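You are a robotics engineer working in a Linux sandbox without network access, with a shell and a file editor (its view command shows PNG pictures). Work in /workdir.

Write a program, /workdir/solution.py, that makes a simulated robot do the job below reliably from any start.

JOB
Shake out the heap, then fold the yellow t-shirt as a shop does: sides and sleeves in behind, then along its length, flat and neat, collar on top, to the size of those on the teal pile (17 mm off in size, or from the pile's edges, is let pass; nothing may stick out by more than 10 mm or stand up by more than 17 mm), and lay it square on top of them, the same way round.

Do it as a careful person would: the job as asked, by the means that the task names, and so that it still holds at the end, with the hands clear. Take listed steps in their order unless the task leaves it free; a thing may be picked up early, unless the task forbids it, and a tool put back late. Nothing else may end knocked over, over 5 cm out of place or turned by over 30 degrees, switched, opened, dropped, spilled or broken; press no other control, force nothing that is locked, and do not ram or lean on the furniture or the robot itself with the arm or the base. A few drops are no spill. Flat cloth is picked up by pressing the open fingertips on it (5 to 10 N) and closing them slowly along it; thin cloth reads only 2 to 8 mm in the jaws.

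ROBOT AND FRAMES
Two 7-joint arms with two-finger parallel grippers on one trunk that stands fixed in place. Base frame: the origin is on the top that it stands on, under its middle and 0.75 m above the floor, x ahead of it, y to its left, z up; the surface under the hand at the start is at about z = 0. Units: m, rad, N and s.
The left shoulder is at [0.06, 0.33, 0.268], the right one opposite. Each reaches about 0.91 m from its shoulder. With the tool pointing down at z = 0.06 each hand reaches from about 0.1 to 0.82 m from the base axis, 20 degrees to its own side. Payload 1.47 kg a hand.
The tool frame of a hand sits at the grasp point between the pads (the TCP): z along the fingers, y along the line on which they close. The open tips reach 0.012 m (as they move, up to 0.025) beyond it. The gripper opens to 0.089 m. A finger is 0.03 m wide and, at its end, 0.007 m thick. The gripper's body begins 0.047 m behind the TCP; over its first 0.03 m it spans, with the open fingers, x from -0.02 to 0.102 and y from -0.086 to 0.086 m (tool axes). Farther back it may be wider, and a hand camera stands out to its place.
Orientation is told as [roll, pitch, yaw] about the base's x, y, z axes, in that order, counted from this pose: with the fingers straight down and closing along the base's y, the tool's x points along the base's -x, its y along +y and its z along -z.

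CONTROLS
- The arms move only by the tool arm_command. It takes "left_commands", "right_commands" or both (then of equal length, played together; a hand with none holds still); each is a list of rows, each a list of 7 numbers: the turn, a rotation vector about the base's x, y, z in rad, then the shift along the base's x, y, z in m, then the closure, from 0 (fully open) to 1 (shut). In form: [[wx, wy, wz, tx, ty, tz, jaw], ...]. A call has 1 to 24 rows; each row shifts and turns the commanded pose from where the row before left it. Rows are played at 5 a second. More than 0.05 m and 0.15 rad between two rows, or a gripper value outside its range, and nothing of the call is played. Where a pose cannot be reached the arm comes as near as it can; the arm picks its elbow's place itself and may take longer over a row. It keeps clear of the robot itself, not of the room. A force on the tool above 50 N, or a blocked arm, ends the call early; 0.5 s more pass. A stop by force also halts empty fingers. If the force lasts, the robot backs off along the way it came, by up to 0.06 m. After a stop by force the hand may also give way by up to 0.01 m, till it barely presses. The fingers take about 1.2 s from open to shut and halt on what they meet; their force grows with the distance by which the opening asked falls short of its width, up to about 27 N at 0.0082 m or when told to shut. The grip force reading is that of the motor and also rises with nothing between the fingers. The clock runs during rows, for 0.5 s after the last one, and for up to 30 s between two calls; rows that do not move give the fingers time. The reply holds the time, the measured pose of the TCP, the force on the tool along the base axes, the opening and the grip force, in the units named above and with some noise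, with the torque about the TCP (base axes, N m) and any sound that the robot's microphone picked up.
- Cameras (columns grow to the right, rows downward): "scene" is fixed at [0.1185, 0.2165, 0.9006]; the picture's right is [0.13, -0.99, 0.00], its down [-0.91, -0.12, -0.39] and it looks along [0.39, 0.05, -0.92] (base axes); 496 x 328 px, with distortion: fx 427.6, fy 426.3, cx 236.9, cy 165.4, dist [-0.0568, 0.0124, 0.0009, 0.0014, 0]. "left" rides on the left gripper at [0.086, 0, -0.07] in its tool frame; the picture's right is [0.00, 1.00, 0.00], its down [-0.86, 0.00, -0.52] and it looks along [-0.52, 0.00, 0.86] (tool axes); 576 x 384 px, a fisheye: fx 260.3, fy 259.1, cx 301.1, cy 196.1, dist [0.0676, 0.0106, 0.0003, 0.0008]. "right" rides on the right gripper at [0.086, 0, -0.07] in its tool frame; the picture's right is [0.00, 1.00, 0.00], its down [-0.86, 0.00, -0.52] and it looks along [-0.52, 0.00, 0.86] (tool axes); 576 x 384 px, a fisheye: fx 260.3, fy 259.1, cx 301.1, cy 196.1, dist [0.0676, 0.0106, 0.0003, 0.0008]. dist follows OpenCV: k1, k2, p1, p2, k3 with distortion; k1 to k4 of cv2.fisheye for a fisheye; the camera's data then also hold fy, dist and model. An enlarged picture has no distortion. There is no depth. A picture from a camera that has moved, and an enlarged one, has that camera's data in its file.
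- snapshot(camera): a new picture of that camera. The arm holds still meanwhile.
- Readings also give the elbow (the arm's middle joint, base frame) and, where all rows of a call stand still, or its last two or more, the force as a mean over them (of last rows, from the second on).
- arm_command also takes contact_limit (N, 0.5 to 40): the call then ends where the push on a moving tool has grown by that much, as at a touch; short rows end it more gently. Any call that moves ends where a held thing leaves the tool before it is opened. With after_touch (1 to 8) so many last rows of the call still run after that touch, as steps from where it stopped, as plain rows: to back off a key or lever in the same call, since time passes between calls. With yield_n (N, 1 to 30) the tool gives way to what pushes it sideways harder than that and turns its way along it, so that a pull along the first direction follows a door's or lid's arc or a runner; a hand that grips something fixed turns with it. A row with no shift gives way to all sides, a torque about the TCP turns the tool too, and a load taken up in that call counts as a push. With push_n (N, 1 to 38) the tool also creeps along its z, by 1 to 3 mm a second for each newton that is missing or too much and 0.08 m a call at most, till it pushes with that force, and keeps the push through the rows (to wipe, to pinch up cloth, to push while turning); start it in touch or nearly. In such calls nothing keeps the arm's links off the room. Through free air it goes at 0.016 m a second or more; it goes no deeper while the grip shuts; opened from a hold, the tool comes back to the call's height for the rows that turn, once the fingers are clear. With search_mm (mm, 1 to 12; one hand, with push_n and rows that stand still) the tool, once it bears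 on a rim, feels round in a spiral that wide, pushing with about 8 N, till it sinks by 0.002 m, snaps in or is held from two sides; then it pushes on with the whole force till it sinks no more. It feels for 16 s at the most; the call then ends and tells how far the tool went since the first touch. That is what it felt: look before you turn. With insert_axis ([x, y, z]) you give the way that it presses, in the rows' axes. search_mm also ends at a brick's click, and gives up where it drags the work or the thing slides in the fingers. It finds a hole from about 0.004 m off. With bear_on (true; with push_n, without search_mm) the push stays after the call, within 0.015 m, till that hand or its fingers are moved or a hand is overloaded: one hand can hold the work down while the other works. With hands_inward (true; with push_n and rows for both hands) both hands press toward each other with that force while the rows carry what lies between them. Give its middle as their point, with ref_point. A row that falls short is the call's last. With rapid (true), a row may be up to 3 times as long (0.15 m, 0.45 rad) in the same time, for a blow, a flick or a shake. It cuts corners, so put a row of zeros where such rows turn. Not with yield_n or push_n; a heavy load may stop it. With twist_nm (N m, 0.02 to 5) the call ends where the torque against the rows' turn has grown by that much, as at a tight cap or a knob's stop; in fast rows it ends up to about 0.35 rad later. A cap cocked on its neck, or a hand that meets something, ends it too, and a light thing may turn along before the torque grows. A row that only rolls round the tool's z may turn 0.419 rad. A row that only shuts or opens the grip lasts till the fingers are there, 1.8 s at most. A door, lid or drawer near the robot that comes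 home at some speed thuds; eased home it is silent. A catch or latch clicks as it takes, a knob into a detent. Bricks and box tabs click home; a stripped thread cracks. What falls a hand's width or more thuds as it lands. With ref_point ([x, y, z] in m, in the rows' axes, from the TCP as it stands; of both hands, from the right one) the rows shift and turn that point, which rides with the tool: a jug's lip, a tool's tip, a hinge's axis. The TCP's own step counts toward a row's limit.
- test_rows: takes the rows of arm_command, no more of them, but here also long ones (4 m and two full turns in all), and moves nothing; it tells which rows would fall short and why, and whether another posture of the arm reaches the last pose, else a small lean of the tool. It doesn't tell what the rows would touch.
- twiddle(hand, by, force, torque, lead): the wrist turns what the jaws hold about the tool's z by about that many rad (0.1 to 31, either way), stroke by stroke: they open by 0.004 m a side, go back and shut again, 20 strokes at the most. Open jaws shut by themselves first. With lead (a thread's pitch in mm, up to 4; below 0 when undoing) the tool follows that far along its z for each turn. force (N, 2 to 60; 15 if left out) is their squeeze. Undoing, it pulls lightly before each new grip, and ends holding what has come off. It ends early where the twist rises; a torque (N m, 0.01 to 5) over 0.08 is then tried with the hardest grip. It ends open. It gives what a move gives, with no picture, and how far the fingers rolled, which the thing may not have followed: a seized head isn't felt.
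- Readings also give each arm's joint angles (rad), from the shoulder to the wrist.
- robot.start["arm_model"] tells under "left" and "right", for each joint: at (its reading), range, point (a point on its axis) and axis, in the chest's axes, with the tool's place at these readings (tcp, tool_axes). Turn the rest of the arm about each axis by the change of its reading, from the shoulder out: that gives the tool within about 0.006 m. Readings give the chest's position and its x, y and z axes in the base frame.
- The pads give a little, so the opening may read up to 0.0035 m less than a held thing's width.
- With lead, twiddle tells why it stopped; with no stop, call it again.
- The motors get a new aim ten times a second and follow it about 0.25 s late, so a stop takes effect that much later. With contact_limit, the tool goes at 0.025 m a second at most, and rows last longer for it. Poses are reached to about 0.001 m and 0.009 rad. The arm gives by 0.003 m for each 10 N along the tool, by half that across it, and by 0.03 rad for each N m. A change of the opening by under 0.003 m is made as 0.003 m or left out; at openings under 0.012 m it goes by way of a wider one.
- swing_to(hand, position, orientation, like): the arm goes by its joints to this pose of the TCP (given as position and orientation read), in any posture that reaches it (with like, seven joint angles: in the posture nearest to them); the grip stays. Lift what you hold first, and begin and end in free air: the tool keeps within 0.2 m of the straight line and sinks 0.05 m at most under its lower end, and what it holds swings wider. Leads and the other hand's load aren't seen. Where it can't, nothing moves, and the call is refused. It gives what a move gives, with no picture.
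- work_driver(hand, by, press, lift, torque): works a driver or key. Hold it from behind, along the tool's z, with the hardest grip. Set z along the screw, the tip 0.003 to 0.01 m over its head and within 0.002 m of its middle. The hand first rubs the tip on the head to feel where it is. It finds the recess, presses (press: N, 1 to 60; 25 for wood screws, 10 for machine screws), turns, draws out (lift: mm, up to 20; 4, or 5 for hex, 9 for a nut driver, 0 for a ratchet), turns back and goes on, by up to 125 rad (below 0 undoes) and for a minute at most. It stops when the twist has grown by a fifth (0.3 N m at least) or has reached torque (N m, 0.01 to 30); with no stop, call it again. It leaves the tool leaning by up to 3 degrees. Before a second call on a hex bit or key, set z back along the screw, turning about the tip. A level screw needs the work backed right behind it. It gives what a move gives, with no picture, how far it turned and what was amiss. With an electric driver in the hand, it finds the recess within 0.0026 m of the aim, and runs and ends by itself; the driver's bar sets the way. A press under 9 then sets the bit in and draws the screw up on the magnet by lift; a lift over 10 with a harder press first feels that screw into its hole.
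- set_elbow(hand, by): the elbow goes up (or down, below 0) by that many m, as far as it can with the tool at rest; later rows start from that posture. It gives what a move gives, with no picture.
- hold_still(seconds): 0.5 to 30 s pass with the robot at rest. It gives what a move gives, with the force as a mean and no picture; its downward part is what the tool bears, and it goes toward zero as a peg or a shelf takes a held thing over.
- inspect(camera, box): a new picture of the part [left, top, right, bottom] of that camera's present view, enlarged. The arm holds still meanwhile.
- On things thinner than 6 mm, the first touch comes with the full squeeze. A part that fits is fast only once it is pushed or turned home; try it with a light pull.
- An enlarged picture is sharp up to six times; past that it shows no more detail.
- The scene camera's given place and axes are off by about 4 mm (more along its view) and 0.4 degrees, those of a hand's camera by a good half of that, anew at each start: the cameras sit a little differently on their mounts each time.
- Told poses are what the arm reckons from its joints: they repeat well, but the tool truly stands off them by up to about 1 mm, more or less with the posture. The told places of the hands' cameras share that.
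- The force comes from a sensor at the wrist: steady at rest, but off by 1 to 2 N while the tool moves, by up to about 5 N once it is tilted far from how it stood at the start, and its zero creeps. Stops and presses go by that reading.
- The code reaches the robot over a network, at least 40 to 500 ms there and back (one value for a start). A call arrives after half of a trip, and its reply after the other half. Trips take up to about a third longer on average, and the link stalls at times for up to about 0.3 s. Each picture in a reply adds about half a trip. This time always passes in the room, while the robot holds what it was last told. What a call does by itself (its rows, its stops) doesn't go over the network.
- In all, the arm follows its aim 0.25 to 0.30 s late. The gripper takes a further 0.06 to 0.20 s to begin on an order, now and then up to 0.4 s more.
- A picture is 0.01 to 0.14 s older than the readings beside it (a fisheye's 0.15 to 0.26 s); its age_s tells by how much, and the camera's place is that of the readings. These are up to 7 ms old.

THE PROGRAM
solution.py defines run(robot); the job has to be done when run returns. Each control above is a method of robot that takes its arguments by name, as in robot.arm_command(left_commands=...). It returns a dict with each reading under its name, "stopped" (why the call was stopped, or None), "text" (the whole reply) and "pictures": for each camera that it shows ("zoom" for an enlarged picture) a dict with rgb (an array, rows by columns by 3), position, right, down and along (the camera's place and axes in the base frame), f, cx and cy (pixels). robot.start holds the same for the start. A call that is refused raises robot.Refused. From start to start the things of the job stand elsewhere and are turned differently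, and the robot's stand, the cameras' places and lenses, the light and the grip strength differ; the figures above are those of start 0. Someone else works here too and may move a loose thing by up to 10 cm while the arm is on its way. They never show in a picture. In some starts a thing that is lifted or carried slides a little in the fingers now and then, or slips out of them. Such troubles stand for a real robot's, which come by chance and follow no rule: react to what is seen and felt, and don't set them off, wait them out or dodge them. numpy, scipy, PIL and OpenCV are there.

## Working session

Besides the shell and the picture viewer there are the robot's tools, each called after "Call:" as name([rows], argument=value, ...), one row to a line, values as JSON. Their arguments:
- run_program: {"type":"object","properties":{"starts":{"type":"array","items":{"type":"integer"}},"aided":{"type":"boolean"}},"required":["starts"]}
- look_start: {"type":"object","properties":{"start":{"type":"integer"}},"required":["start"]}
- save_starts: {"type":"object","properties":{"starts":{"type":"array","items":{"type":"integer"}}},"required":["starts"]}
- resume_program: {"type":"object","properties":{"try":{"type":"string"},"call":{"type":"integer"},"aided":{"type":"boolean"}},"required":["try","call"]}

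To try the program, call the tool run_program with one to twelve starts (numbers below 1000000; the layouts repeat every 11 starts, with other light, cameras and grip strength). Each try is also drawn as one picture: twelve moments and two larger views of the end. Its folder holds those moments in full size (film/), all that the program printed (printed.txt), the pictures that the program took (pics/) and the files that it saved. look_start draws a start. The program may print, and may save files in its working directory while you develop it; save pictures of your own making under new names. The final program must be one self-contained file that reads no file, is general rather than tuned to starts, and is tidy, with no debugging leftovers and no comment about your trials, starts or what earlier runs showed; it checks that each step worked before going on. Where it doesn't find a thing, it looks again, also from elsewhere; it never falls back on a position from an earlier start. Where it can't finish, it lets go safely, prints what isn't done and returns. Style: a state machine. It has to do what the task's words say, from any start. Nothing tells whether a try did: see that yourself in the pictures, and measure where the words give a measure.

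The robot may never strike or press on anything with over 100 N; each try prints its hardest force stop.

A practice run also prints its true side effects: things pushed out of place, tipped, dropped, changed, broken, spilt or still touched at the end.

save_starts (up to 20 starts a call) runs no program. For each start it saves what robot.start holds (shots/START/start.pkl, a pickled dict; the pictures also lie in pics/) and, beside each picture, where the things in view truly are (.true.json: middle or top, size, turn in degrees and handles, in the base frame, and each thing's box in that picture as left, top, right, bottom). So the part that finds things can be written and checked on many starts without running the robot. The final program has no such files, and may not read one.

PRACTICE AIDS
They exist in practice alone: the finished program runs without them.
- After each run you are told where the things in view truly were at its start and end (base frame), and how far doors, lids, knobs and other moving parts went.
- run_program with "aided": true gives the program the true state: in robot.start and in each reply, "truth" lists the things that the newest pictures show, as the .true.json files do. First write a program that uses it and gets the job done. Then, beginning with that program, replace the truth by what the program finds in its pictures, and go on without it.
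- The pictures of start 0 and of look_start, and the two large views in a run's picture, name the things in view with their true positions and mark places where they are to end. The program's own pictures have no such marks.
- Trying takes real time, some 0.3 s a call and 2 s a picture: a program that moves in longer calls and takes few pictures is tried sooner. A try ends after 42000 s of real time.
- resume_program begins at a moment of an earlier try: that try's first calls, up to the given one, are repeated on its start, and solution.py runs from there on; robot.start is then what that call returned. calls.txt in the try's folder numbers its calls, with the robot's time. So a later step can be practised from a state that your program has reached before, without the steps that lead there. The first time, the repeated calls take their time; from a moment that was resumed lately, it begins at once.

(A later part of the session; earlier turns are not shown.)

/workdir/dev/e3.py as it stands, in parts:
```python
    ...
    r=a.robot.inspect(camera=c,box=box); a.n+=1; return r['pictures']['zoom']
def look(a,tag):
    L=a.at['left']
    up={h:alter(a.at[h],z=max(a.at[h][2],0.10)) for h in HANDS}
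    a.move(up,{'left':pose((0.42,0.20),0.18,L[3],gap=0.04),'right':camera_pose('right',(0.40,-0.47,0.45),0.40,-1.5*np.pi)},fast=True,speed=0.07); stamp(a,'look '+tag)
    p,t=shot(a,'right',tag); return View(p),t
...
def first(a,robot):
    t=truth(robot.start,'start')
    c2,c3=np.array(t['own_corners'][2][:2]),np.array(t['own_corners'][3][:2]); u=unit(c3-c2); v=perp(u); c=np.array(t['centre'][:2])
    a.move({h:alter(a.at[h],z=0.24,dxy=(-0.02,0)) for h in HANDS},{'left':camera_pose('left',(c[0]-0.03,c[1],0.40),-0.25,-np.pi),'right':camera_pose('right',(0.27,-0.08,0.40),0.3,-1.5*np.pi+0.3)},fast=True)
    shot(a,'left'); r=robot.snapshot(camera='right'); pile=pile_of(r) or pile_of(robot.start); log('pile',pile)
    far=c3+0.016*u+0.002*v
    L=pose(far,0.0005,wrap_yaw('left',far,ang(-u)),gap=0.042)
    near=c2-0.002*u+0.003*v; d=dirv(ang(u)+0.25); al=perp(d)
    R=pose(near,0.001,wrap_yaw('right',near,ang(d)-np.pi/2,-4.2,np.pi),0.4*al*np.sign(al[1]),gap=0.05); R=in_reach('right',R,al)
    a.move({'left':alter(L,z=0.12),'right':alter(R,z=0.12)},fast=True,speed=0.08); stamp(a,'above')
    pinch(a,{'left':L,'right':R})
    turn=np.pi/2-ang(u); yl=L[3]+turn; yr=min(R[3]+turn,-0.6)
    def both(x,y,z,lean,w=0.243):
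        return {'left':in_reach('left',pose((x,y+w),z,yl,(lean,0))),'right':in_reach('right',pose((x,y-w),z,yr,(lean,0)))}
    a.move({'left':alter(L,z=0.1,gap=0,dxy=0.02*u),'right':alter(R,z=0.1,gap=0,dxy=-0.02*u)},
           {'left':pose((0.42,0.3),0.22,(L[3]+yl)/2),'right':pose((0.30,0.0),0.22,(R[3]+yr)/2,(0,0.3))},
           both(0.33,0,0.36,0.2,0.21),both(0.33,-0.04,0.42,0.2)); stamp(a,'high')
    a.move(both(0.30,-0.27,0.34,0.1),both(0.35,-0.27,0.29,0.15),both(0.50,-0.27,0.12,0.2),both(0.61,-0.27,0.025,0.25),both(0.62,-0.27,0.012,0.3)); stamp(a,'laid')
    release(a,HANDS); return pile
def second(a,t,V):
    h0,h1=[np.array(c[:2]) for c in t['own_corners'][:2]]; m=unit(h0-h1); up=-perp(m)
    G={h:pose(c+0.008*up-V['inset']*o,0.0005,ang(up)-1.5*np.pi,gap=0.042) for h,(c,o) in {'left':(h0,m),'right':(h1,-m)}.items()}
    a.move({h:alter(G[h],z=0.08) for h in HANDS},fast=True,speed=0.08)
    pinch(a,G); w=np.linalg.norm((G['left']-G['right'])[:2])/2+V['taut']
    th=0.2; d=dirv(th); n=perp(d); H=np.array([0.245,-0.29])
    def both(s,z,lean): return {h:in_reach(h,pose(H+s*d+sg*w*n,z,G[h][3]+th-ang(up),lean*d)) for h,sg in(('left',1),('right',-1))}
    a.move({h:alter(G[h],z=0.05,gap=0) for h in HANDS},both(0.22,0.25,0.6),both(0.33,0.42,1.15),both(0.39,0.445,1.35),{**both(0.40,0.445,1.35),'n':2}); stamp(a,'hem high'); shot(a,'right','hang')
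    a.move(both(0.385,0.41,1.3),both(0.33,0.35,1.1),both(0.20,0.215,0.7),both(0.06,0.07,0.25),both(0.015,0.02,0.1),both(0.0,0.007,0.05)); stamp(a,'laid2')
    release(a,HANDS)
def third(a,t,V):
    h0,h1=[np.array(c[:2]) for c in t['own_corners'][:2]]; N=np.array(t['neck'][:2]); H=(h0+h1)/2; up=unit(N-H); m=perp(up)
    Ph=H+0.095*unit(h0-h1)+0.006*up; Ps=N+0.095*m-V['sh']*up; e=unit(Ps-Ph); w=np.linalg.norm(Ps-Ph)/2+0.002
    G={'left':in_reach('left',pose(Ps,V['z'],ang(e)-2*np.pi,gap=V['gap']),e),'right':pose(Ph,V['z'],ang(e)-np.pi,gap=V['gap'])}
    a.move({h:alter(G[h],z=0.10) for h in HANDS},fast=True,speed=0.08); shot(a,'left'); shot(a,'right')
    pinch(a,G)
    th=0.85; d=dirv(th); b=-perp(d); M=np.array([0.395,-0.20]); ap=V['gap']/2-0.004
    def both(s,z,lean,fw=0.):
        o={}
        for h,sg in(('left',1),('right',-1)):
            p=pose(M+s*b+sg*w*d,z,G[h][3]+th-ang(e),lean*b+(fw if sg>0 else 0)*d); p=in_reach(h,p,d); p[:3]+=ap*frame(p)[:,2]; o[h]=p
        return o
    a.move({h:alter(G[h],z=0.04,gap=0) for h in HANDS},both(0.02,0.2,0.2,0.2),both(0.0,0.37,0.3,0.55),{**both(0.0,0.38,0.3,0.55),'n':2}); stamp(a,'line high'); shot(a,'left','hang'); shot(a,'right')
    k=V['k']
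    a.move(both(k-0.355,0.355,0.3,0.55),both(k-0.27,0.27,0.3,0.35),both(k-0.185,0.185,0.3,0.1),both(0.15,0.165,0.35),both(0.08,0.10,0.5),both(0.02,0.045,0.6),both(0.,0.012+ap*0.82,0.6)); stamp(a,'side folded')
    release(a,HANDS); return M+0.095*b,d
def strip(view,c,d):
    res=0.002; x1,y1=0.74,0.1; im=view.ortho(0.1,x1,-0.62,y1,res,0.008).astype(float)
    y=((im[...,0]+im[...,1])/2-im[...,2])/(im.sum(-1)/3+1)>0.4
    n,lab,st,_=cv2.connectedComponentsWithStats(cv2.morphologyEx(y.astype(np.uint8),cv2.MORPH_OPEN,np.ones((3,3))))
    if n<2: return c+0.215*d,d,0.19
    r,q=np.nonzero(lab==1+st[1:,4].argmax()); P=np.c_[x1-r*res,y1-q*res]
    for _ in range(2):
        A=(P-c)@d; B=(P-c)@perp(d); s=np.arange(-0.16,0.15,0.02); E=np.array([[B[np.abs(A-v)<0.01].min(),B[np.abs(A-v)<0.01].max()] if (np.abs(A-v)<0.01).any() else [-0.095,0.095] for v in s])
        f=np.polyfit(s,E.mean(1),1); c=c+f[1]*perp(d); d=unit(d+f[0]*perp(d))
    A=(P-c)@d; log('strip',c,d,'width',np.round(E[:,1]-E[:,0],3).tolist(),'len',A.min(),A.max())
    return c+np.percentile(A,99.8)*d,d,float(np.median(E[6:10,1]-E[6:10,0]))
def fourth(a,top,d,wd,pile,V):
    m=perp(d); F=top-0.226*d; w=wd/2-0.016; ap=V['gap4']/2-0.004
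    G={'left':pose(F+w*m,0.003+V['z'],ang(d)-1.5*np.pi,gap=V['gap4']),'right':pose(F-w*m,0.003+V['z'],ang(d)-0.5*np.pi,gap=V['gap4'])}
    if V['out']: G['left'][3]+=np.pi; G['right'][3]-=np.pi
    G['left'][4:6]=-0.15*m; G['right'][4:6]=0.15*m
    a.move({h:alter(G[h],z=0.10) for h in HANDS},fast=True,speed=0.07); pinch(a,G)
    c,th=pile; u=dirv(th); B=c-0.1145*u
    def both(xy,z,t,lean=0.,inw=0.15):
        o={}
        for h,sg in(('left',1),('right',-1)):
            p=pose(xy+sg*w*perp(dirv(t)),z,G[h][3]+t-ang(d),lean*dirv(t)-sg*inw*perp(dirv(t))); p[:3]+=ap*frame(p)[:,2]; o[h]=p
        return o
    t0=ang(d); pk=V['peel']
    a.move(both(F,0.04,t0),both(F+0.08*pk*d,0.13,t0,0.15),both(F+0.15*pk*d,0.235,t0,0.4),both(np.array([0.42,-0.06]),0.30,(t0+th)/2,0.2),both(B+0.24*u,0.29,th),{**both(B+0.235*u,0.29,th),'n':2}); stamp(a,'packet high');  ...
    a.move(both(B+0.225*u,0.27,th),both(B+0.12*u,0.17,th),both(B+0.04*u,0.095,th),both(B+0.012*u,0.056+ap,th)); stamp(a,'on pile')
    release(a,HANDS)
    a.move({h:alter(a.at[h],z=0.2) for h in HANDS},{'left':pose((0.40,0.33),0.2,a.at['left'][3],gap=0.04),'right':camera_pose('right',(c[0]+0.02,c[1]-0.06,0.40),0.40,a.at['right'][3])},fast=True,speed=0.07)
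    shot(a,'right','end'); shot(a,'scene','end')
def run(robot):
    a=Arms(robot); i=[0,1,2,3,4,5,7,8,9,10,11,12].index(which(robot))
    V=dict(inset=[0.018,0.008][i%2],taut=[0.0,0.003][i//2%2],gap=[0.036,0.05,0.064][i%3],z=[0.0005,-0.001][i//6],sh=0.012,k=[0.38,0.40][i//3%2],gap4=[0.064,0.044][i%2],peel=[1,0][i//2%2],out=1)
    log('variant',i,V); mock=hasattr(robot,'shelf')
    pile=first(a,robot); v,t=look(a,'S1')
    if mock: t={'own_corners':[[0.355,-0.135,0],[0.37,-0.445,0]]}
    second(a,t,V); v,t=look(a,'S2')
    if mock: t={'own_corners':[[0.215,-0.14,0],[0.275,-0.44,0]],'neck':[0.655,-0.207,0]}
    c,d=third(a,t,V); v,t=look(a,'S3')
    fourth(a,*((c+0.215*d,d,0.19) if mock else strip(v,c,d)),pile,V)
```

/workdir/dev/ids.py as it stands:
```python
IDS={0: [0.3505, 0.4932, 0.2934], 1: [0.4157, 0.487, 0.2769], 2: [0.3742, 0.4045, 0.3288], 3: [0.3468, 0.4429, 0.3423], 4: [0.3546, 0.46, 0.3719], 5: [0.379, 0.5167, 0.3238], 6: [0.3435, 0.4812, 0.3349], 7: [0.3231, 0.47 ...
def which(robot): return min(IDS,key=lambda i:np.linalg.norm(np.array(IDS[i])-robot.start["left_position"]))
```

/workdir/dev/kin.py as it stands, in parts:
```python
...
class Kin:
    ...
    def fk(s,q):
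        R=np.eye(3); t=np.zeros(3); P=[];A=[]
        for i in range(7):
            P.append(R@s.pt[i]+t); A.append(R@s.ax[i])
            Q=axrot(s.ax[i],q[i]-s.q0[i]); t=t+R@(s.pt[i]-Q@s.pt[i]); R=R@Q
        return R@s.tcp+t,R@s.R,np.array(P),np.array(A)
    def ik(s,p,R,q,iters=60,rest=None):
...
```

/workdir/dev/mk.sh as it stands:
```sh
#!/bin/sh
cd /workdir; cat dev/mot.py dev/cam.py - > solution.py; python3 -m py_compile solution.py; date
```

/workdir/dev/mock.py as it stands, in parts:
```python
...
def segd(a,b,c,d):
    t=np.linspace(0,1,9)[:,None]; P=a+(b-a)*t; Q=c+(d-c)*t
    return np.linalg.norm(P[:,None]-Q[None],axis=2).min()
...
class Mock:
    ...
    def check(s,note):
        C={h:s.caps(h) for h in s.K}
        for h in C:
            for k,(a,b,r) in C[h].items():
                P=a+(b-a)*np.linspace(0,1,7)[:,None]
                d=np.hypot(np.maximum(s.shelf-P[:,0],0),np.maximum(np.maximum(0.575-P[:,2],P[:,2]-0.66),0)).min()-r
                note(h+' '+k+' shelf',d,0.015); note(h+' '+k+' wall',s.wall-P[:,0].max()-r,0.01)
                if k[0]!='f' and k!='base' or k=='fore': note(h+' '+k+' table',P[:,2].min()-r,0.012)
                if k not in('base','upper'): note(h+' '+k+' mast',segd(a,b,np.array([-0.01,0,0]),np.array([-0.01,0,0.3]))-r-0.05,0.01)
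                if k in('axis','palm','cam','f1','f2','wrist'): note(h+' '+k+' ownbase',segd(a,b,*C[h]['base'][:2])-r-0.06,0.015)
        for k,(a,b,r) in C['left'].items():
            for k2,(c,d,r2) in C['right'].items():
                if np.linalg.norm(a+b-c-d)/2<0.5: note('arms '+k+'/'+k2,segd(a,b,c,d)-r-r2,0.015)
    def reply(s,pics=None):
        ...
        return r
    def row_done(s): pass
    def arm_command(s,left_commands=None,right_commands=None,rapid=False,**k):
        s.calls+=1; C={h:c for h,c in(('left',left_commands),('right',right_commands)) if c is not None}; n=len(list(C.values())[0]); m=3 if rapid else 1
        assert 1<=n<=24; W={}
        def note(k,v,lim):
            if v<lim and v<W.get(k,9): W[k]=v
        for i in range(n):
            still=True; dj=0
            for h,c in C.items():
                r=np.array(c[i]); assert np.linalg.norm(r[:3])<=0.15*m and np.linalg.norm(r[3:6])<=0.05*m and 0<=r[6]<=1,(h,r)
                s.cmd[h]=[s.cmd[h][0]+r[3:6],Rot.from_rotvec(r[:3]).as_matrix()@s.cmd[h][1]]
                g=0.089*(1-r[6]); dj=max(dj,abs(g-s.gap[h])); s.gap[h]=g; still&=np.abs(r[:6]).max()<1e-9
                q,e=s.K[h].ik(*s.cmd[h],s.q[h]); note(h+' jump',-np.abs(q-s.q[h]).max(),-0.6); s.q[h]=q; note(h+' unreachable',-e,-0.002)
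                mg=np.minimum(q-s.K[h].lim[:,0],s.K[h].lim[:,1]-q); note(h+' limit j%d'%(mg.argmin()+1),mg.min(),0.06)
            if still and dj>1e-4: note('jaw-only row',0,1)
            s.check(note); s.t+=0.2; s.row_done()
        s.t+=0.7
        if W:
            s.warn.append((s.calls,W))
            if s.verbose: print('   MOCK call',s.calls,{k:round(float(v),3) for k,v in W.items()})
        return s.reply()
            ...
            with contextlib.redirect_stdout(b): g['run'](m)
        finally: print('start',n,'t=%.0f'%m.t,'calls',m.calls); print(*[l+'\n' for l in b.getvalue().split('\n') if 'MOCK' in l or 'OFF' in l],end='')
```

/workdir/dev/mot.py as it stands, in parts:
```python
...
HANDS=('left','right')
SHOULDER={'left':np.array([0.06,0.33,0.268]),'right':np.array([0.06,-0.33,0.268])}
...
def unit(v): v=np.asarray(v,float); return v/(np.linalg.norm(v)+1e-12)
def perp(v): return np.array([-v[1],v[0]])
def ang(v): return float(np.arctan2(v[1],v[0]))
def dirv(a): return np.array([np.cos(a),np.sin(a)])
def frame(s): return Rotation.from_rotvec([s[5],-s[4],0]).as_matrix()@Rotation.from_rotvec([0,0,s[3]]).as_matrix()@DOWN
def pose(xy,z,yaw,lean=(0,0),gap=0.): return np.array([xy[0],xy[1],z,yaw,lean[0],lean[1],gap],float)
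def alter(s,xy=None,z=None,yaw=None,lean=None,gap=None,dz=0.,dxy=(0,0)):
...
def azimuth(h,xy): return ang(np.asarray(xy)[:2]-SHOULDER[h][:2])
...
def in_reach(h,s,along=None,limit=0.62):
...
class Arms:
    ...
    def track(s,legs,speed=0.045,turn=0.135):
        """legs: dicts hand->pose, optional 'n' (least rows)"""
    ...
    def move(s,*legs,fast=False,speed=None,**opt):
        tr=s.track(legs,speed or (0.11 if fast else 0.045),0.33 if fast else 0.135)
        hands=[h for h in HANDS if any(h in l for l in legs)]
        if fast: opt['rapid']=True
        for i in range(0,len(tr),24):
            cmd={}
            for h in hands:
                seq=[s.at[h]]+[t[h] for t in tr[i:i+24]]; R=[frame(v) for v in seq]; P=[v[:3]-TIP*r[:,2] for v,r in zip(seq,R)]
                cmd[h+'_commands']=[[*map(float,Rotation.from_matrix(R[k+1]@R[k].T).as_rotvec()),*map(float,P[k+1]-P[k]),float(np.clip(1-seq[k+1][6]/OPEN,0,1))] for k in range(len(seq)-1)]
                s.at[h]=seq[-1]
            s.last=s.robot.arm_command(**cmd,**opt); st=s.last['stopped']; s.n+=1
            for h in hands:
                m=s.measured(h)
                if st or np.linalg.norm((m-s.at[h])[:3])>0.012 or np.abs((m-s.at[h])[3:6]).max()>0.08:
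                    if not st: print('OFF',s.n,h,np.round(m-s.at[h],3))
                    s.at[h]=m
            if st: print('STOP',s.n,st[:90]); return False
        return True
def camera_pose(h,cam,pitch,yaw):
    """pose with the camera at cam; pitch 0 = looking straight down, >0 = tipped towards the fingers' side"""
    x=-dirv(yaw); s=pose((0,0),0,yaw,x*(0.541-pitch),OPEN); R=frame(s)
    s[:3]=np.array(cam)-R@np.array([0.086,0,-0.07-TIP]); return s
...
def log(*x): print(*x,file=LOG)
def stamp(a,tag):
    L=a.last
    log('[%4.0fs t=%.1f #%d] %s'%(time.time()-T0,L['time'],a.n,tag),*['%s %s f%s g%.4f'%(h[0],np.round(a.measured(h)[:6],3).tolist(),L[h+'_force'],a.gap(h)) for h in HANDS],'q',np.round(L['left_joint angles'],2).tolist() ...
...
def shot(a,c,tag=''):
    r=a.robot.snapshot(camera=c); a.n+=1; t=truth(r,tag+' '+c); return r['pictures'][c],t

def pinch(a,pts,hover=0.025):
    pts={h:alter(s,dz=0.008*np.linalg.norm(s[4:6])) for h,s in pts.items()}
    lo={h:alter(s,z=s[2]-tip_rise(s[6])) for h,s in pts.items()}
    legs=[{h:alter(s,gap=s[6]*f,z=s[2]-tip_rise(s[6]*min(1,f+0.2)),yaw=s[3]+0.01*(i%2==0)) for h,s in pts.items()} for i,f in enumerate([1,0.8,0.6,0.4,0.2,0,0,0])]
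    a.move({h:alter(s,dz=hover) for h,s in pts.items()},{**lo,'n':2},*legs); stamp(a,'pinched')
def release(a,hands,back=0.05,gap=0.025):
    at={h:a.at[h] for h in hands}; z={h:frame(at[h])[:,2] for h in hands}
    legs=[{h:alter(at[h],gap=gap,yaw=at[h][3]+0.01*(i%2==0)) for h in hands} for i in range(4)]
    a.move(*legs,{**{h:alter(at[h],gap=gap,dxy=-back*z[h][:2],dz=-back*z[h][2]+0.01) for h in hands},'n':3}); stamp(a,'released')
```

```bash
cd /workdir; cat >> dev/mot.py <<'E'
ROOM={'wall':0.74}
BALLS=np.array([[0,0.068,-0.085,0.02],[0,-0.068,-0.085,0.02],[0.084,0,-0.095,0.022],[0,0,-0.11,0.042],[0,0,-0.17,0.045],[0,0,-0.23,0.045],[0,0,-0.29,0.048]])
def balls(h,s,leans):
    R=Rotation.from_rotvec(np.c_[leans[:,1],-leans[:,0],np.zeros(len(leans))]).as_matrix()@frame(alter(s,lean=(0,0)))
    P=s[:3]+np.einsum('nij,kj->nki',R,BALLS[:,:3]); z=R[:,:,2]; W=s[:3]-0.272*z; t=SHOULDER[h]-W
    t-=z*(t*z).sum(1)[:,None]; W=W+0.076*t/(np.linalg.norm(t,axis=1)[:,None]+1e-9)
    return np.concatenate([P,W[:,None]],1),np.r_[BALLS[:,3],0.05]
def strain(h,s,leans,other=None):
    P,r=balls(h,s,leans); x,y,z=P[...,0],P[...,1],P[...,2]; wall=ROOM['wall']
    room=[wall-0.012-x,z-0.008,np.hypot(np.maximum(wall-0.24-x,0),np.maximum(0.58-z,0))-0.02,np.hypot(x+0.02,y)-0.035,np.hypot(np.maximum(np.hypot(x,y)-0.05,0),np.maximum(z-0.09,0))-0.01]
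    room+=[np.hypot(np.hypot(x-b[0],y-b[1]),np.maximum(z-0.28,0))-0.08 for b in SHOULDER.values()]
    if other is not None:
        Q,q=balls(HANDS[h=='left'],other,other[None,4:6]); room.append((np.linalg.norm(P[:,:,None]-Q[0],axis=-1)-q).min(-1)-0.015)
    d=np.linalg.norm(P[:,-1]-SHOULDER[h],axis=1)
    return np.maximum(r-np.min(room,0),0).max(1)+np.maximum(d-0.625,0)+np.maximum(0.2-d,0)
def fit(h,s,axis=None,other=None,stiff=3.):
    """lean the tool as little as clears the room; leaning across axis costs stiff times as much"""
    if strain(h,s,s[None,4:6],other)[0]==0: return s
    axis=unit(s[:2]-SHOULDER[h][:2]) if axis is None else unit(axis); best=np.zeros(2)
    for step in (0.12,0.025):
        g=np.arange(-11,12)*step if step>0.1 else np.arange(-5,6)*step; D=best+np.stack(np.meshgrid(g,g),-1).reshape(-1,2)
        L=s[4:6]+D[:,:1]*axis+D[:,1:]*perp(axis); v=strain(h,s,L,other)
        k=np.argmin(200*v+D[:,0]**2+stiff*D[:,1]**2+10*(np.linalg.norm(L,axis=1)>1.5)); best=D[k]
    if v[k]>0.004: log('STRAIN',h,np.round(s,2),round(v[k],3))
    return alter(s,lean=L[k])
def fit2(P,axis=None,stiff=3.):
    P={h:fit(h,s,axis,stiff=stiff) for h,s in P.items()}
    P['right']=fit('right',P['right'],axis,P['left'],stiff); P['left']=fit('left',P['left'],axis,P['right'],stiff); return P
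E
python3 - <<'E'
s=open('/workdir/dev/mock.py').read()
s=s.replace("q,e=s.K[h].ik(*s.cmd[h],s.q[h]); note(h+' jump',-np.abs(q-s.q[h]).max(),-0.6); s.q[h]=q;","q,e=s.solve(h); s.q[h]=q;")
s=s.replace("mg=np.minimum(q-s.K[h].lim[:,0],s.K[h].lim[:,1]-q); note(h+' limit j%d'%(mg.argmin()+1),mg.min(),0.06)","mg=np.minimum(q-s.K[h].lim[:,0],s.K[h].lim[:,1]-q); note(h+' j7',mg[6],0.06)")
s=s.replace("    def row_done(s): pass\n","""    def row_done(s): pass
    def solve(s,h):
        K=s.K[h]; sg=1 if h=='left' else -1
        def rest(q):
            E=K.fk(q); P,A=E[2],E[3]; g=np.zeros(7); g[:3]=np.cross(A[:3],P[3]-P[:3])@np.array([0,0.45*sg,1.])*3
            return g+np.minimum(0,K.lim[:,1]-0.3-q)*3+np.maximum(0,K.lim[:,0]+0.3-q)*3
        q,e=K.ik(*s.cmd[h],s.q[h],30,rest)
        if e>0.002:
            p=s.cmd[h][0]-0.247*s.cmd[h][1][:,2]; az=np.arctan2(p[1]-0.33*sg,p[0]-0.06)
            for j3 in (0,1.2,-1.2):
                for j5 in (0,2,-2):
                    q2,e2=K.ik(*s.cmd[h],np.array([az,0,j3,1.8,j5,1.,s.q[h][6]]))
                    if e2<e: q,e=q2,e2
                    if e<0.002: return q,e
        return q,e
""")
s=s.replace("note(h+' '+k+' mast',segd(a,b,np.array([-0.01,0,0]),np.array([-0.01,0,0.3]))-r-0.05,0.01)","note(h+' '+k+' pole',min(segd(a,b,np.array([-0.02,0,z]),np.array([-0.02,0,z+.2])) for z in(0,.2,.4))-r-0.015,0.005)")
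s=s.replace("print('   MOCK call',s.calls,{k:round(float(v),3) for k,v in W.items()})","print('MOCK',s.calls,*['%s %.3f;'%(k,v) for k,v in sorted(W.items(),key=lambda x:x[1])[:2]])")
s=s.replace("""print(*[l+'\\n' for l in b.getvalue().split('\\n') if 'MOCK' in l or 'OFF' in l],end='')""","""print(*[l[5:]+' |' for l in b.getvalue().split('\\n') if 'MOCK' in l][:7])""")
s=s.replace("0.015); note(h+' '+k+' wall',s.wall-P[:,0].max()-r,0.01)","0.008); note(h+' '+k+' wall',s.wall-P[:,0].max()-r,0.004)").replace("-r-0.06,0.015)","-r-0.06,0.005)").replace("-r-r2,0.015)","-r-r2,0.005)")
open('/workdir/dev/mock.py','w').write(s)
s=open('/workdir/dev/e3.py').read()
s=s.replace("def both(s,z,lean): return {h:in_reach(h,pose(H+s*d+sg*w*n,z,G[h][3]+th-ang(up),lean*d)) for h,sg in(('left',1),('right',-1))}","def both(s,z,lean): return fit2({h:pose(H+s*d+sg*w*n,z,G[h][3]+th-ang(up),lean*d) for h,sg in(('left',1),('right',-1))},d)")
s=s.replace("both(0.0,0.007,0.05))","both(0.0,0.009,0.3))").replace("both(0.06,0.07,0.25),both(0.015,0.02,0.1)","both(0.06,0.07,0.4),both(0.015,0.022,0.3)")
s=s.replace("G={'left':in_reach('left',pose(Ps,V['z'],ang(e)-2*np.pi,gap=V['gap']),e),'right':pose(Ph,V['z'],ang(e)-np.pi,gap=V['gap'])}","G=fit2({'left':pose(Ps,V['z'],ang(e)-2*np.pi,gap=V['gap']),'right':pose(Ph,V['z'],ang(e)-np.pi,gap=V['gap'])},e,100)")
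s=s.replace("th=0.85; d=dirv(th); b=-perp(d); M=np.array([0.395,-0.20])","th=1.05; d=dirv(th); b=-perp(d); M=np.array([0.42,-0.09])")
s=s.replace("""        o={}
        for h,sg in(('left',1),('right',-1)):
            p=pose(M+s*b+sg*w*d,z,G[h][3]+th-ang(e),lean*b+(fw if sg>0 else 0)*d); p=in_reach(h,p,d); p[:3]+=ap*frame(p)[:,2]; o[h]=p
        return o""","""        o=fit2({h:pose(M+s*b+sg*w*d,z,G[h][3]+th-ang(e),lean*b) for h,sg in(('left',1),('right',-1))},b)
        for p in o.values(): p[:3]+=ap*frame(p)[:,2]
        return o""")
s=s.replace("""        o={}
        for h,sg in(('left',1),('right',-1)):
            p=pose(xy+sg*w*perp(dirv(t)),z,G[h][3]+t-ang(d),lean*dirv(t)-sg*inw*perp(dirv(t))); p[:3]+=ap*frame(p)[:,2]; o[h]=p
        return o""","""        o=fit2({h:pose(xy+sg*w*perp(dirv(t)),z,G[h][3]+t-ang(d),lean*dirv(t)-sg*inw*perp(dirv(t))) for h,sg in(('left',1),('right',-1))},dirv(t),1.5)
        for p in o.values(): p[:3]+=ap*frame(p)[:,2]
        return o""")
s=s.replace("""'right':pose(F-w*m,0.003+V['z'],ang(d)-0.5*np.pi,gap=V['gap4'])}
    if V['out']: G['left'][3]+=np.pi; G['right'][3]-=np.pi
""","""'right':pose(F-w*m,0.003+V['z'],ang(d)-1.5*np.pi,gap=V['gap4'])}
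""")
s=s.replace("both(B+0.12*u,0.17,th),both(B+0.04*u,0.095,th),both(B+0.012*u,0.056+ap,th))","both(B+0.12*u,0.17,th,0.2),both(B+0.04*u,0.095,th,0.4),both(B+0.004*u,0.056+0.9*ap,th,0.5))")
s=s.replace("    release(a,HANDS)\n    a.move({h:alter(a.at[h],z=0.2) for h in HANDS},","    release(a,HANDS)\n    a.move(both(B+0.05*u,0.15,th,0.3),both(B+0.2*u,0.2,th),")
open('/workdir/dev/e3.py','w').write(s)
E
cat dev/ids.py dev/e3.py | dev/mk.sh; rm log.txt; python3 dev/mock.py 0 1 3 10 | cut -c1-500; grep STRAIN log.txt | head; grep -E "on pile|side folded|laid2|pinched" log.txt | head -14 | sed -E 's/f\[[^]]*\] g[0-9.]+//g; s/ q .*//' | cut -c8-
```

```text
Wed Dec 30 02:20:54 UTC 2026
start 0 t=78 calls 39
30 right wrist shelf 0.008; right axis shelf 0.008; |
start 1 t=78 calls 39
30 right wrist shelf 0.008; right axis shelf 0.008; |
start 3 t=77 calls 39
30 right wrist shelf 0.008; right axis shelf 0.008; |
start 10 t=79 calls 40
30 right wrist shelf 0.008; right axis shelf 0.008; | 36 right fore pole -0.019; right wrist pole -0.014; | 37 right fore pole -0.030; right wrist pole -0.025; | 38 right unreachable -0.014; right j7 0.030; |
t=9.1 #4] pinched l [0.547, 0.327, 0.0, -2.904, 0.0, -0.0]  r [0.33, 0.275, 0.004, -4.226, -0.187, 0.355] 
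t=28.7 #11] pinched l [0.364, -0.153, 0.0, -4.664, -0.0, -0.0]  r [0.377, -0.427, 0.0, -4.664, 0.0, 0.001] 
t=36.9 #14] laid2 l [0.218, -0.156, 0.009, -4.512, 0.294, 0.059]  r [0.272, -0.425, 0.009, -4.512, -0.127, 0.098] 
t=46.9 #21] pinched l [0.625, -0.116, 0.001, -6.083, 0.118, 0.024]  r [0.232, -0.196, 0.002, -2.942, -0.236, -0.048] 
t=54.7 #25] side folded l [0.528, 0.081, 0.012, -5.233, 0.52, -0.298]  r [0.321, -0.269, 0.01, -2.092, 0.07, -0.26] 
t=64.7 #30] pinched l [0.429, -0.108, 0.005, -3.662, 0.13, -0.075]  r [0.565, -0.186, 0.005, -3.662, -0.131, 0.075] 
t=73.1 #34] on pile l [0.124, 0.145, 0.061, -4.729, 0.722, 0.147]  r [0.105, -0.012, 0.054, -4.73, 0.098, 0.174] 
t=9.1 #4] pinched l [0.585, 0.344, 0.0, -2.576, 0.001, 0.0]  r [0.397, 0.225, 0.004, -3.897, -0.291, 0.275] 
t=28.3 #11] pinched l [0.363, -0.143, 0.0, -4.665, -0.0, -0.001]  r [0.378, -0.437, 0.0, -4.665, 0.0, 0.0] 
t=36.5 #14] laid2 l [0.216, -0.146, 0.009, -4.513, 0.294, 0.059]  r [0.274, -0.434, 0.009, -4.513, -0.103, 0.107] 
t=46.5 #21] pinched l [0.624, -0.116, 0.001, -6.084, 0.117, 0.024]  r [0.232, -0.196, 0.002, -2.943, -0.236, -0.047] 
t=54.3 #25] side folded l [0.531, 0.079, 0.012, -5.234, 0.52, -0.299]  r [0.322, -0.272, 0.009, -2.092, 0.101, -0.306] 
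t=64.3 #30] pinched l [0.428, -0.108, 0.005, -3.663, 0.131, -0.075]  r [0.566, -0.186, 0.005, -3.663, -0.13, 0.075] 
t=72.9 #34] on pile l [0.088, 0.191, 0.06, -4.504, 0.759, 0.207]  r [0.11, 0.038, 0.055, -4.504, 0.086, 0.269] 
```

```bash
cd /workdir; python3 - <<'E'
s=open('/workdir/dev/mot.py').read()
s=s.replace("""    return np.maximum(r-np.min(room,0),0).max(1)+""","""    arm=P[:,-1,:2]-SHOULDER[h][:2]; to=np.array([-0.02,0])-SHOULDER[h][:2]
    pole=np.linalg.norm(to-arm*np.clip(arm@to/(arm*arm).sum(1),0,1)[:,None],axis=1)
    return np.maximum(0.085-pole,0)+np.maximum(r-np.min(room,0),0).max(1)+""")
open('/workdir/dev/mot.py','w').write(s)
s=open('/workdir/dev/e3.py').read()
s=s.replace("'right':camera_pose('right',(c[0]+0.02,c[1]-0.06,0.40),0.40,a.at['right'][3])","'right':camera_pose('right',(c[0]+0.02,c[1]-0.06,0.40),0.40,-4.4)")
s=s.replace("both(F+0.15*pk*d,0.235,t0,0.4)","both(F+0.15*pk*d,0.235,t0,0.55)")
open('/workdir/dev/e3.py','w').write(s)
E
cat dev/ids.py dev/e3.py | dev/mk.sh; rm log.txt; python3 dev/mock.py 2 4 5 7 8 9 10 11 12 | cut -c1-400; grep STRAIN log.txt | head -5
```

```text
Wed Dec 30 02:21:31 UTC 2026
start 2 t=77 calls 39
30 right wrist shelf 0.008; right axis shelf 0.008; |
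start 4 t=78 calls 39
30 right wrist shelf 0.008; right axis shelf 0.008; |
start 5 t=79 calls 39
26 left palm wall 0.001; | 30 right wrist shelf 0.008; right axis shelf 0.008; |
start 7 t=77 calls 39
30 right wrist shelf 0.008; right axis shelf 0.008; |
start 8 t=77 calls 39
30 right wrist shelf 0.008; right axis shelf 0.008; |
start 9 t=77 calls 39
30 right wrist shelf 0.008; right axis shelf 0.008; |
start 10 t=79 calls 40
30 right wrist shelf 0.008; right axis shelf 0.008; | 36 right fore pole -0.019; right wrist pole -0.014; | 37 right fore pole -0.030; right wrist pole -0.025; | 38 right j7 0.030; |
start 11 t=78 calls 39

start 12 t=78 calls 39
26 left palm wall 0.001; | 30 right wrist shelf 0.008; right axis shelf 0.008; |
```

```bash
cd /workdir; rm log.txt; python3 dev/mock.py 10 >/dev/null; grep -E "pile|packet" log.txt | sed -E 's/f\[[^]]*\] g[0-9.]+//g' | cut -c1-250
```

```text
pile (array([0.258, 0.041]), np.float64(-0.5410520681182421))
[   5s t=71.5 #32] packet high l [0.4, 0.044, 0.273, -5.254, -0.077, -0.13]  r [0.322, -0.087, 0.272, -5.254, 0.077, 0.129]  q [-1.26, 0.35, 2.03, 1.99, -0.17, 1.27, -1.27] [0.81, -0.55, -0.07, 2.38, 0.01, 1.16, 2.85]
[   5s t=74.6 #35] on pile l [0.201, 0.166, 0.055, -5.254, -0.184, 0.022]  r [0.127, 0.03, 0.055, -5.25, 0.236, -0.024]  q [-1.85, 0.6, 2.51, 2.96, -0.3, 0.87, -1.13] [0.03, -0.82, 1.54, 2.55, 0.83, 0.84, 3.02]
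```

```bash
cd /workdir; python3 - <<'E'
s=open('/workdir/dev/e3.py').read()
s=s.replace("'right':pose(F-w*m,0.003+V['z'],ang(d)-1.5*np.pi,gap=V['gap4'])}","'right':pose(F-w*m,0.003+V['z'],ang(d)-0.5*np.pi,gap=V['gap4'])}")
s=s.replace("G['left'][4:6]=-0.15*m; G['right'][4:6]=0.15*m","G['left'][4:6]=-0.36*m; G['right'][4:6]=0.36*m").replace("inw=0.15","inw=0.36")
s=s.replace("0.40,-4.4)","0.40,-2.2)").replace("(c[0]+0.02,c[1]-0.06,0.40)","(c[0]+0.06,c[1]+0.04,0.40)")
s=s.replace("'right':camera_pose('right',(0.27,-0.08,0.40),0.3,-1.5*np.pi+0.3)","'right':camera_pose('right',(0.33,0.06,0.40),0.3,-2.6)")
open('/workdir/dev/e3.py','w').write(s)
E
cat dev/ids.py dev/e3.py | dev/mk.sh; rm log.txt; python3 dev/mock.py 0 1 2 3 4 5 7 8 9 10 11 12 | cut -c1-300 | grep -v "^$"; grep STRAIN log.txt | head -5;  grep -E "on pile" log.txt | sed -E 's/f\[[^]]*\] g[0-9.]+//g; s/ q .*//' | cut -c28-
```

```text
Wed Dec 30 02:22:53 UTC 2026
start 0 t=81 calls 39
30 right wrist shelf -0.004; right axis shelf -0.004; | 32 arms cam/cam -0.003; | 35 arms cam/cam -0.014; | 37 arms cam/cam -0.023; |
start 1 t=80 calls 39
30 right wrist shelf -0.004; right axis shelf -0.004; | 32 arms cam/cam 0.004; | 35 arms cam/cam -0.009; | 37 arms cam/cam 0.003; |
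start 2 t=79 calls 39
30 right wrist shelf -0.004; right axis shelf -0.004; | 32 arms cam/cam -0.003; | 35 arms cam/cam -0.009; | 36 arms cam/cam 0.003; | 37 arms cam/cam 0.001; |
start 3 t=78 calls 39
30 right wrist shelf -0.003; right axis shelf -0.003; | 32 arms cam/cam 0.005; |
start 4 t=80 calls 39
30 right wrist shelf -0.004; right axis shelf -0.004; | 32 arms cam/cam -0.001; | 35 arms cam/cam 0.004; | 36 arms cam/cam 0.004; | 37 arms cam/cam 0.001; |
start 5 t=81 calls 39
26 left palm wall 0.001; | 30 right wrist shelf -0.004; right axis shelf -0.004; | 32 arms cam/cam 0.002; | 35 arms cam/cam -0.000; |
start 7 t=79 calls 39
30 right wrist shelf -0.004; right axis shelf -0.004; | 32 arms cam/cam -0.003; | 35 arms cam/cam -0.011; | 36 arms cam/cam 0.002; | 37 arms cam/cam -0.001; |
start 8 t=79 calls 39
30 right wrist shelf -0.003; right axis shelf -0.003; | 32 arms cam/cam 0.003; | 35 arms cam/cam -0.002; | 36 left cam pole 0.004; |
start 9 t=79 calls 39
30 right wrist shelf -0.003; right axis shelf -0.003; | 32 arms cam/cam -0.003; | 35 arms cam/cam -0.011; | 36 arms cam/cam 0.003; | 37 arms cam/cam -0.000; |
start 10 t=81 calls 40
30 right wrist shelf -0.004; right axis shelf -0.004; | 32 arms cam/cam -0.004; |
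start 11 t=81 calls 39
30 right wrist shelf -0.003; right axis shelf -0.003; | 32 arms cam/cam -0.003; | 35 arms cam/cam -0.014; | 37 arms cam/cam -0.023; |
start 12 t=80 calls 39
26 left palm wall 0.001; | 30 right wrist shelf -0.003; right axis shelf -0.003; | 32 arms cam/cam 0.004; | 35 left unreachable -0.018; arms cam/cam -0.013; | 37 arms cam/cam 0.002; |
l [0.128, 0.142, 0.065, -4.729, 0.935, 0.029]  r [0.104, -0.013, 0.054, -1.588, 0.073, 0.168] 
l [0.09, 0.188, 0.062, -4.504, 0.974, 0.012]  r [0.11, 0.04, 0.055, -1.362, 0.066, 0.361] 
l [0.1, 0.116, 0.062, -4.469, 0.794, -0.044]  r [0.122, -0.034, 0.054, -1.327, 0.154, 0.089] 
l [0.073, 0.062, 0.055, -4.188, -0.127, -0.02]  r [0.146, -0.069, 0.057, -1.047, -0.49, 0.358] 
l [0.106, 0.082, 0.054, -4.136, 0.234, 0.034]  r [0.176, -0.045, 0.056, -0.995, -0.349, 0.225] 
l [0.133, 0.162, 0.063, -4.714, 1.005, 0.094]  r [0.121, 0.006, 0.055, -1.571, 0.19, 0.214] 
l [0.108, 0.145, 0.062, -4.468, 0.821, 0.054]  r [0.131, -0.004, 0.054, -1.326, 0.199, 0.198] 
l [0.085, 0.112, 0.058, -4.468, 0.691, -0.003]  r [0.113, -0.04, 0.054, -1.326, 0.05, 0.09] 
l [0.126, 0.1, 0.062, -4.52, 0.784, -0.021]  r [0.139, -0.053, 0.054, -1.378, 0.138, 0.052] 
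l [0.197, 0.161, 0.056, -5.254, -0.378, -0.252]  r [0.127, 0.03, 0.055, -2.112, 0.225, 0.004] 
l [0.128, 0.142, 0.065, -4.729, 0.936, 0.029]  r [0.104, -0.012, 0.054, -1.588, 0.072, 0.169] 
l [0.09, 0.188, 0.062, -4.502, 0.974, 0.013]  r [0.11, 0.039, 0.055, -1.361, 0.071, 0.337] 
```

```bash
cd /workdir; python3 - <<'E'
s=open('/workdir/dev/mot.py').read()
s=s.replace("""    if strain(h,s,s[None,4:6],other)[0]==0: return s
""","""    az=azimuth(h,s[:2]-0.2*frame(s)[:2,2]); s=alter(s,yaw=np.clip(s[3],az-5.8,az-0.45))
    if strain(h,s,s[None,4:6],other)[0]==0: return s
""")
open('/workdir/dev/mot.py','w').write(s)
s=open('/workdir/dev/e3.py').read()
i=s.index('def fourth'); j=s.index('def run(')
s=s[:i]+'''def pair(a,F,d,w,z,gap):
    m=perp(d); G=fit2({h:pose(F+sg*w*m,z,ang(d)-1.5*np.pi,-sg*0.12*m,gap) for h,sg in(('left',1),('right',-1))},m,30); ap=gap/2-0.004
    a.move({h:alter(G[h],z=0.10) for h in HANDS},fast=True,speed=0.07); pinch(a,G)
    def both(xy,z,t,lean=0.):
        o=fit2({h:pose(np.array(xy)+sg*w*perp(dirv(t)),z,t-1.5*np.pi,lean*dirv(t)-sg*0.12*perp(dirv(t))) for h,sg in(('left',1),('right',-1))},dirv(t),1.5)
        for p in o.values(): p[:3]+=ap*frame(p)[:,2]
        return o
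    return both,ap
def fourth(a,top,d,wd,V):
    F=top-0.226*d; t0=ang(d); pk=V['peel']; both,ap=pair(a,F,d,wd/2-0.016,0.003+V['z'],V['gap4'])
    th=0.4; u=dirv(th); B=np.array([0.40,-0.22])
    a.move(both(F,0.04,t0),both(F+0.08*pk*d,0.13,t0,0.2),both(F+0.15*pk*d,0.235,t0,0.6),{**both(B+0.23*u,0.25,th,0.8),'n':3}); stamp(a,'packet high'); shot(a,'left','hang'); shot(a,'right')
    a.move(both(B+0.215*u,0.22,th,0.7),both(B+0.12*u,0.13,th,0.5),both(B+0.04*u,0.055,th,0.5),both(B,0.014+0.9*ap,th,0.5)); stamp(a,'packet laid')
    release(a,HANDS); return B+0.115*u,u
def fifth(a,top,d,wd,pile,V):
    both,ap=pair(a,top-0.035*d,d,wd/2-0.018,0.004+V['z'],0.06); t0=ang(d); F=top-0.035*d; c,th=pile; u=dirv(th); E=c+0.08*u
    a.move(both(F,0.05,t0),both(F-0.08*d,0.14,t0,0.2),both(F-0.16*d,0.23,t0,0.3),{**both(E-0.2*u,0.27,th),'n':3}); stamp(a,'packet high'); shot(a,'left','hang'); shot(a,'right')
    a.move(both(E-0.19*u,0.245,th),both(E-0.10*u,0.16,th,-0.1),both(E-0.03*u,0.09,th,-0.3),both(E,0.058+0.9*ap,th,-0.45)); stamp(a,'on pile'); release(a,HANDS)
def zlay(a,top,d,wd,pile,V):
    F=top-0.022*d; both,ap=pair(a,F,d,wd/2-0.018,0.002+V['z'],0.045); t0=ang(d); c,th=pile; u=dirv(th); E=c+0.092*u
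    a.move(both(F,0.04,t0),both(F-0.12*d,0.19,t0,0.3),both(F-0.25*d,0.38,t0,0.7),both((0.36,-0.03),0.47,(t0+th)/2,0.3),{**both(E,0.47,th,0.2),'n':3}); stamp(a,'strip high'); shot(a,'left','hang'); shot(a,'right'); shot(a,'scene')
    a.move(both(E-0.015*u,0.44,th,0.15),both(E-0.11*u,0.35,th),both(E-0.21*u,0.25,th),both(E-0.10*u,0.16,th,-0.1),both(E-0.03*u,0.09,th,-0.3),both(E,0.058+0.9*ap,th,-0.45)); stamp(a,'on pile'); release(a,HANDS)
def final(a,c):
    a.move({h:alter(a.at[h],z=0.17) for h in HANDS},{'left':pose((0.42,0.36),0.2,a.at['left'][3],gap=0.04),'right':camera_pose('right',(c[0]+0.08,c[1],0.40),0.30,-3.2)},fast=True,speed=0.07)
    shot(a,'right','end'); shot(a,'scene','end')
'''+s[j:]
s=s.replace("    fourth(a,*((c+0.215*d,d,0.19) if mock else strip(v,c,d)),pile,V)\n","""    S=(c+0.215*d,d,0.19) if mock else strip(v,c,d)
    if i%4==3: zlay(a,*S,pile,V)
    else:
        c,d=fourth(a,*S,V); v,t=look(a,'S4'); fifth(a,*((c+0.115*d,d,0.19) if mock else strip(v,c,d,0.07)),pile,V)
    final(a,pile[0])
""")
s=s.replace("def strip(view,c,d):","def strip(view,c,d,half=0.15):").replace("s=np.arange(-0.16,0.15,0.02)","s=np.linspace(-half,half,16)").replace("x1,y1=0.74,0.1;","x1,y1=0.74,0.25;")
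s=s.replace("def look(a,tag):","def look(a,tag,y=-0.47):").replace("(0.40,-0.47,0.45)","(0.40,y,0.45)").replace("pose((0.42,0.20),0.18","pose((0.40,0.36),0.18").replace("look(a,'S3')","look(a,'S3',-0.33)").replace("look(a,'S4')","look(a,'S4',-0.33)")
s=s.replace("peel=[1,0][i//2%2]","peel=[1,0,1,0,0,1,1,0,1,0,0,1][i]")
open('/workdir/dev/e3.py','w').write(s)
E
cat dev/ids.py dev/e3.py | dev/mk.sh; rm log.txt; python3 dev/mock.py 0 1 2 3 4 5 7 8 9 10 11 12 | cut -c1-300 | grep -v "^$"; grep STRAIN log.txt | head -5
```

```text
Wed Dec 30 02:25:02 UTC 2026
start 0 t=94 calls 48
39 right wrist shelf 0.002; right axis shelf 0.002; |
start 1 t=93 calls 48
39 right wrist shelf 0.002; right axis shelf 0.002; |
start 2 t=93 calls 48
39 right wrist shelf 0.002; right axis shelf 0.002; |
start 3 t=79 calls 40
30 right cam wall 0.004; right wrist shelf 0.006; | 31 right cam wall 0.003; |
start 4 t=93 calls 48
39 right wrist shelf 0.002; right axis shelf 0.002; |
start 5 t=94 calls 48
26 left palm wall 0.001; | 39 right wrist shelf 0.002; right axis shelf 0.002; |
start 7 t=93 calls 48
39 right wrist shelf 0.002; right axis shelf 0.002; |
start 8 t=79 calls 40
30 right cam wall 0.004; right wrist shelf 0.006; | 31 right cam wall 0.003; |
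start 9 t=93 calls 48
39 right wrist shelf 0.002; right axis shelf 0.002; |
start 10 t=94 calls 48
39 right wrist shelf 0.002; right axis shelf 0.002; | 41 arms cam/axis 0.003; |
start 11 t=94 calls 48
39 right wrist shelf 0.002; right axis shelf 0.002; |
start 12 t=80 calls 40
26 left palm wall 0.001; | 30 right cam wall 0.004; right wrist shelf 0.006; | 31 right cam wall 0.003; |
STRAIN right [ 0.67 -0.01  0.   -3.66  0.3  -0.15  0.04] 0.01
STRAIN right [ 0.67 -0.01  0.   -3.66  0.3  -0.15  0.04] 0.01
STRAIN right [ 0.67 -0.01  0.   -3.66  0.3  -0.15  0.04] 0.01
```

```bash
cd /workdir; python3 - <<'E'
s=open('/workdir/dev/mot.py').read()
s=s.replace("""        hands=[h for h in HANDS if any(h in l for l in legs)]
""","""        hands=[h for h in HANDS if any(h in l for l in legs)]
        tr=s.track([{h:fit(h,t[h]) if strain(h,t[h],t[h][None,4:6])[0]>0.008 and t[h][2]>0.02 else t[h] for h in hands} for t in tr],*((0.14,0.42) if fast else (0.0485,0.145)))
""")
open('/workdir/dev/mot.py','w').write(s)
E
cat dev/ids.py dev/e3.py | dev/mk.sh; rm log.txt; python3 dev/mock.py 0 3 5 10 | cut -c1-300 | grep -v "^$"; grep STRAIN log.txt | head -5
```

```text
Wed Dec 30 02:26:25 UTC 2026
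start 0 t=94 calls 48
start 3 t=79 calls 40
31 right cam wall 0.003; |
start 5 t=94 calls 48
start 10 t=94 calls 48
41 arms cam/axis 0.003; |
STRAIN right [ 0.67 -0.01  0.   -3.66  0.3  -0.15  0.04] 0.01
```

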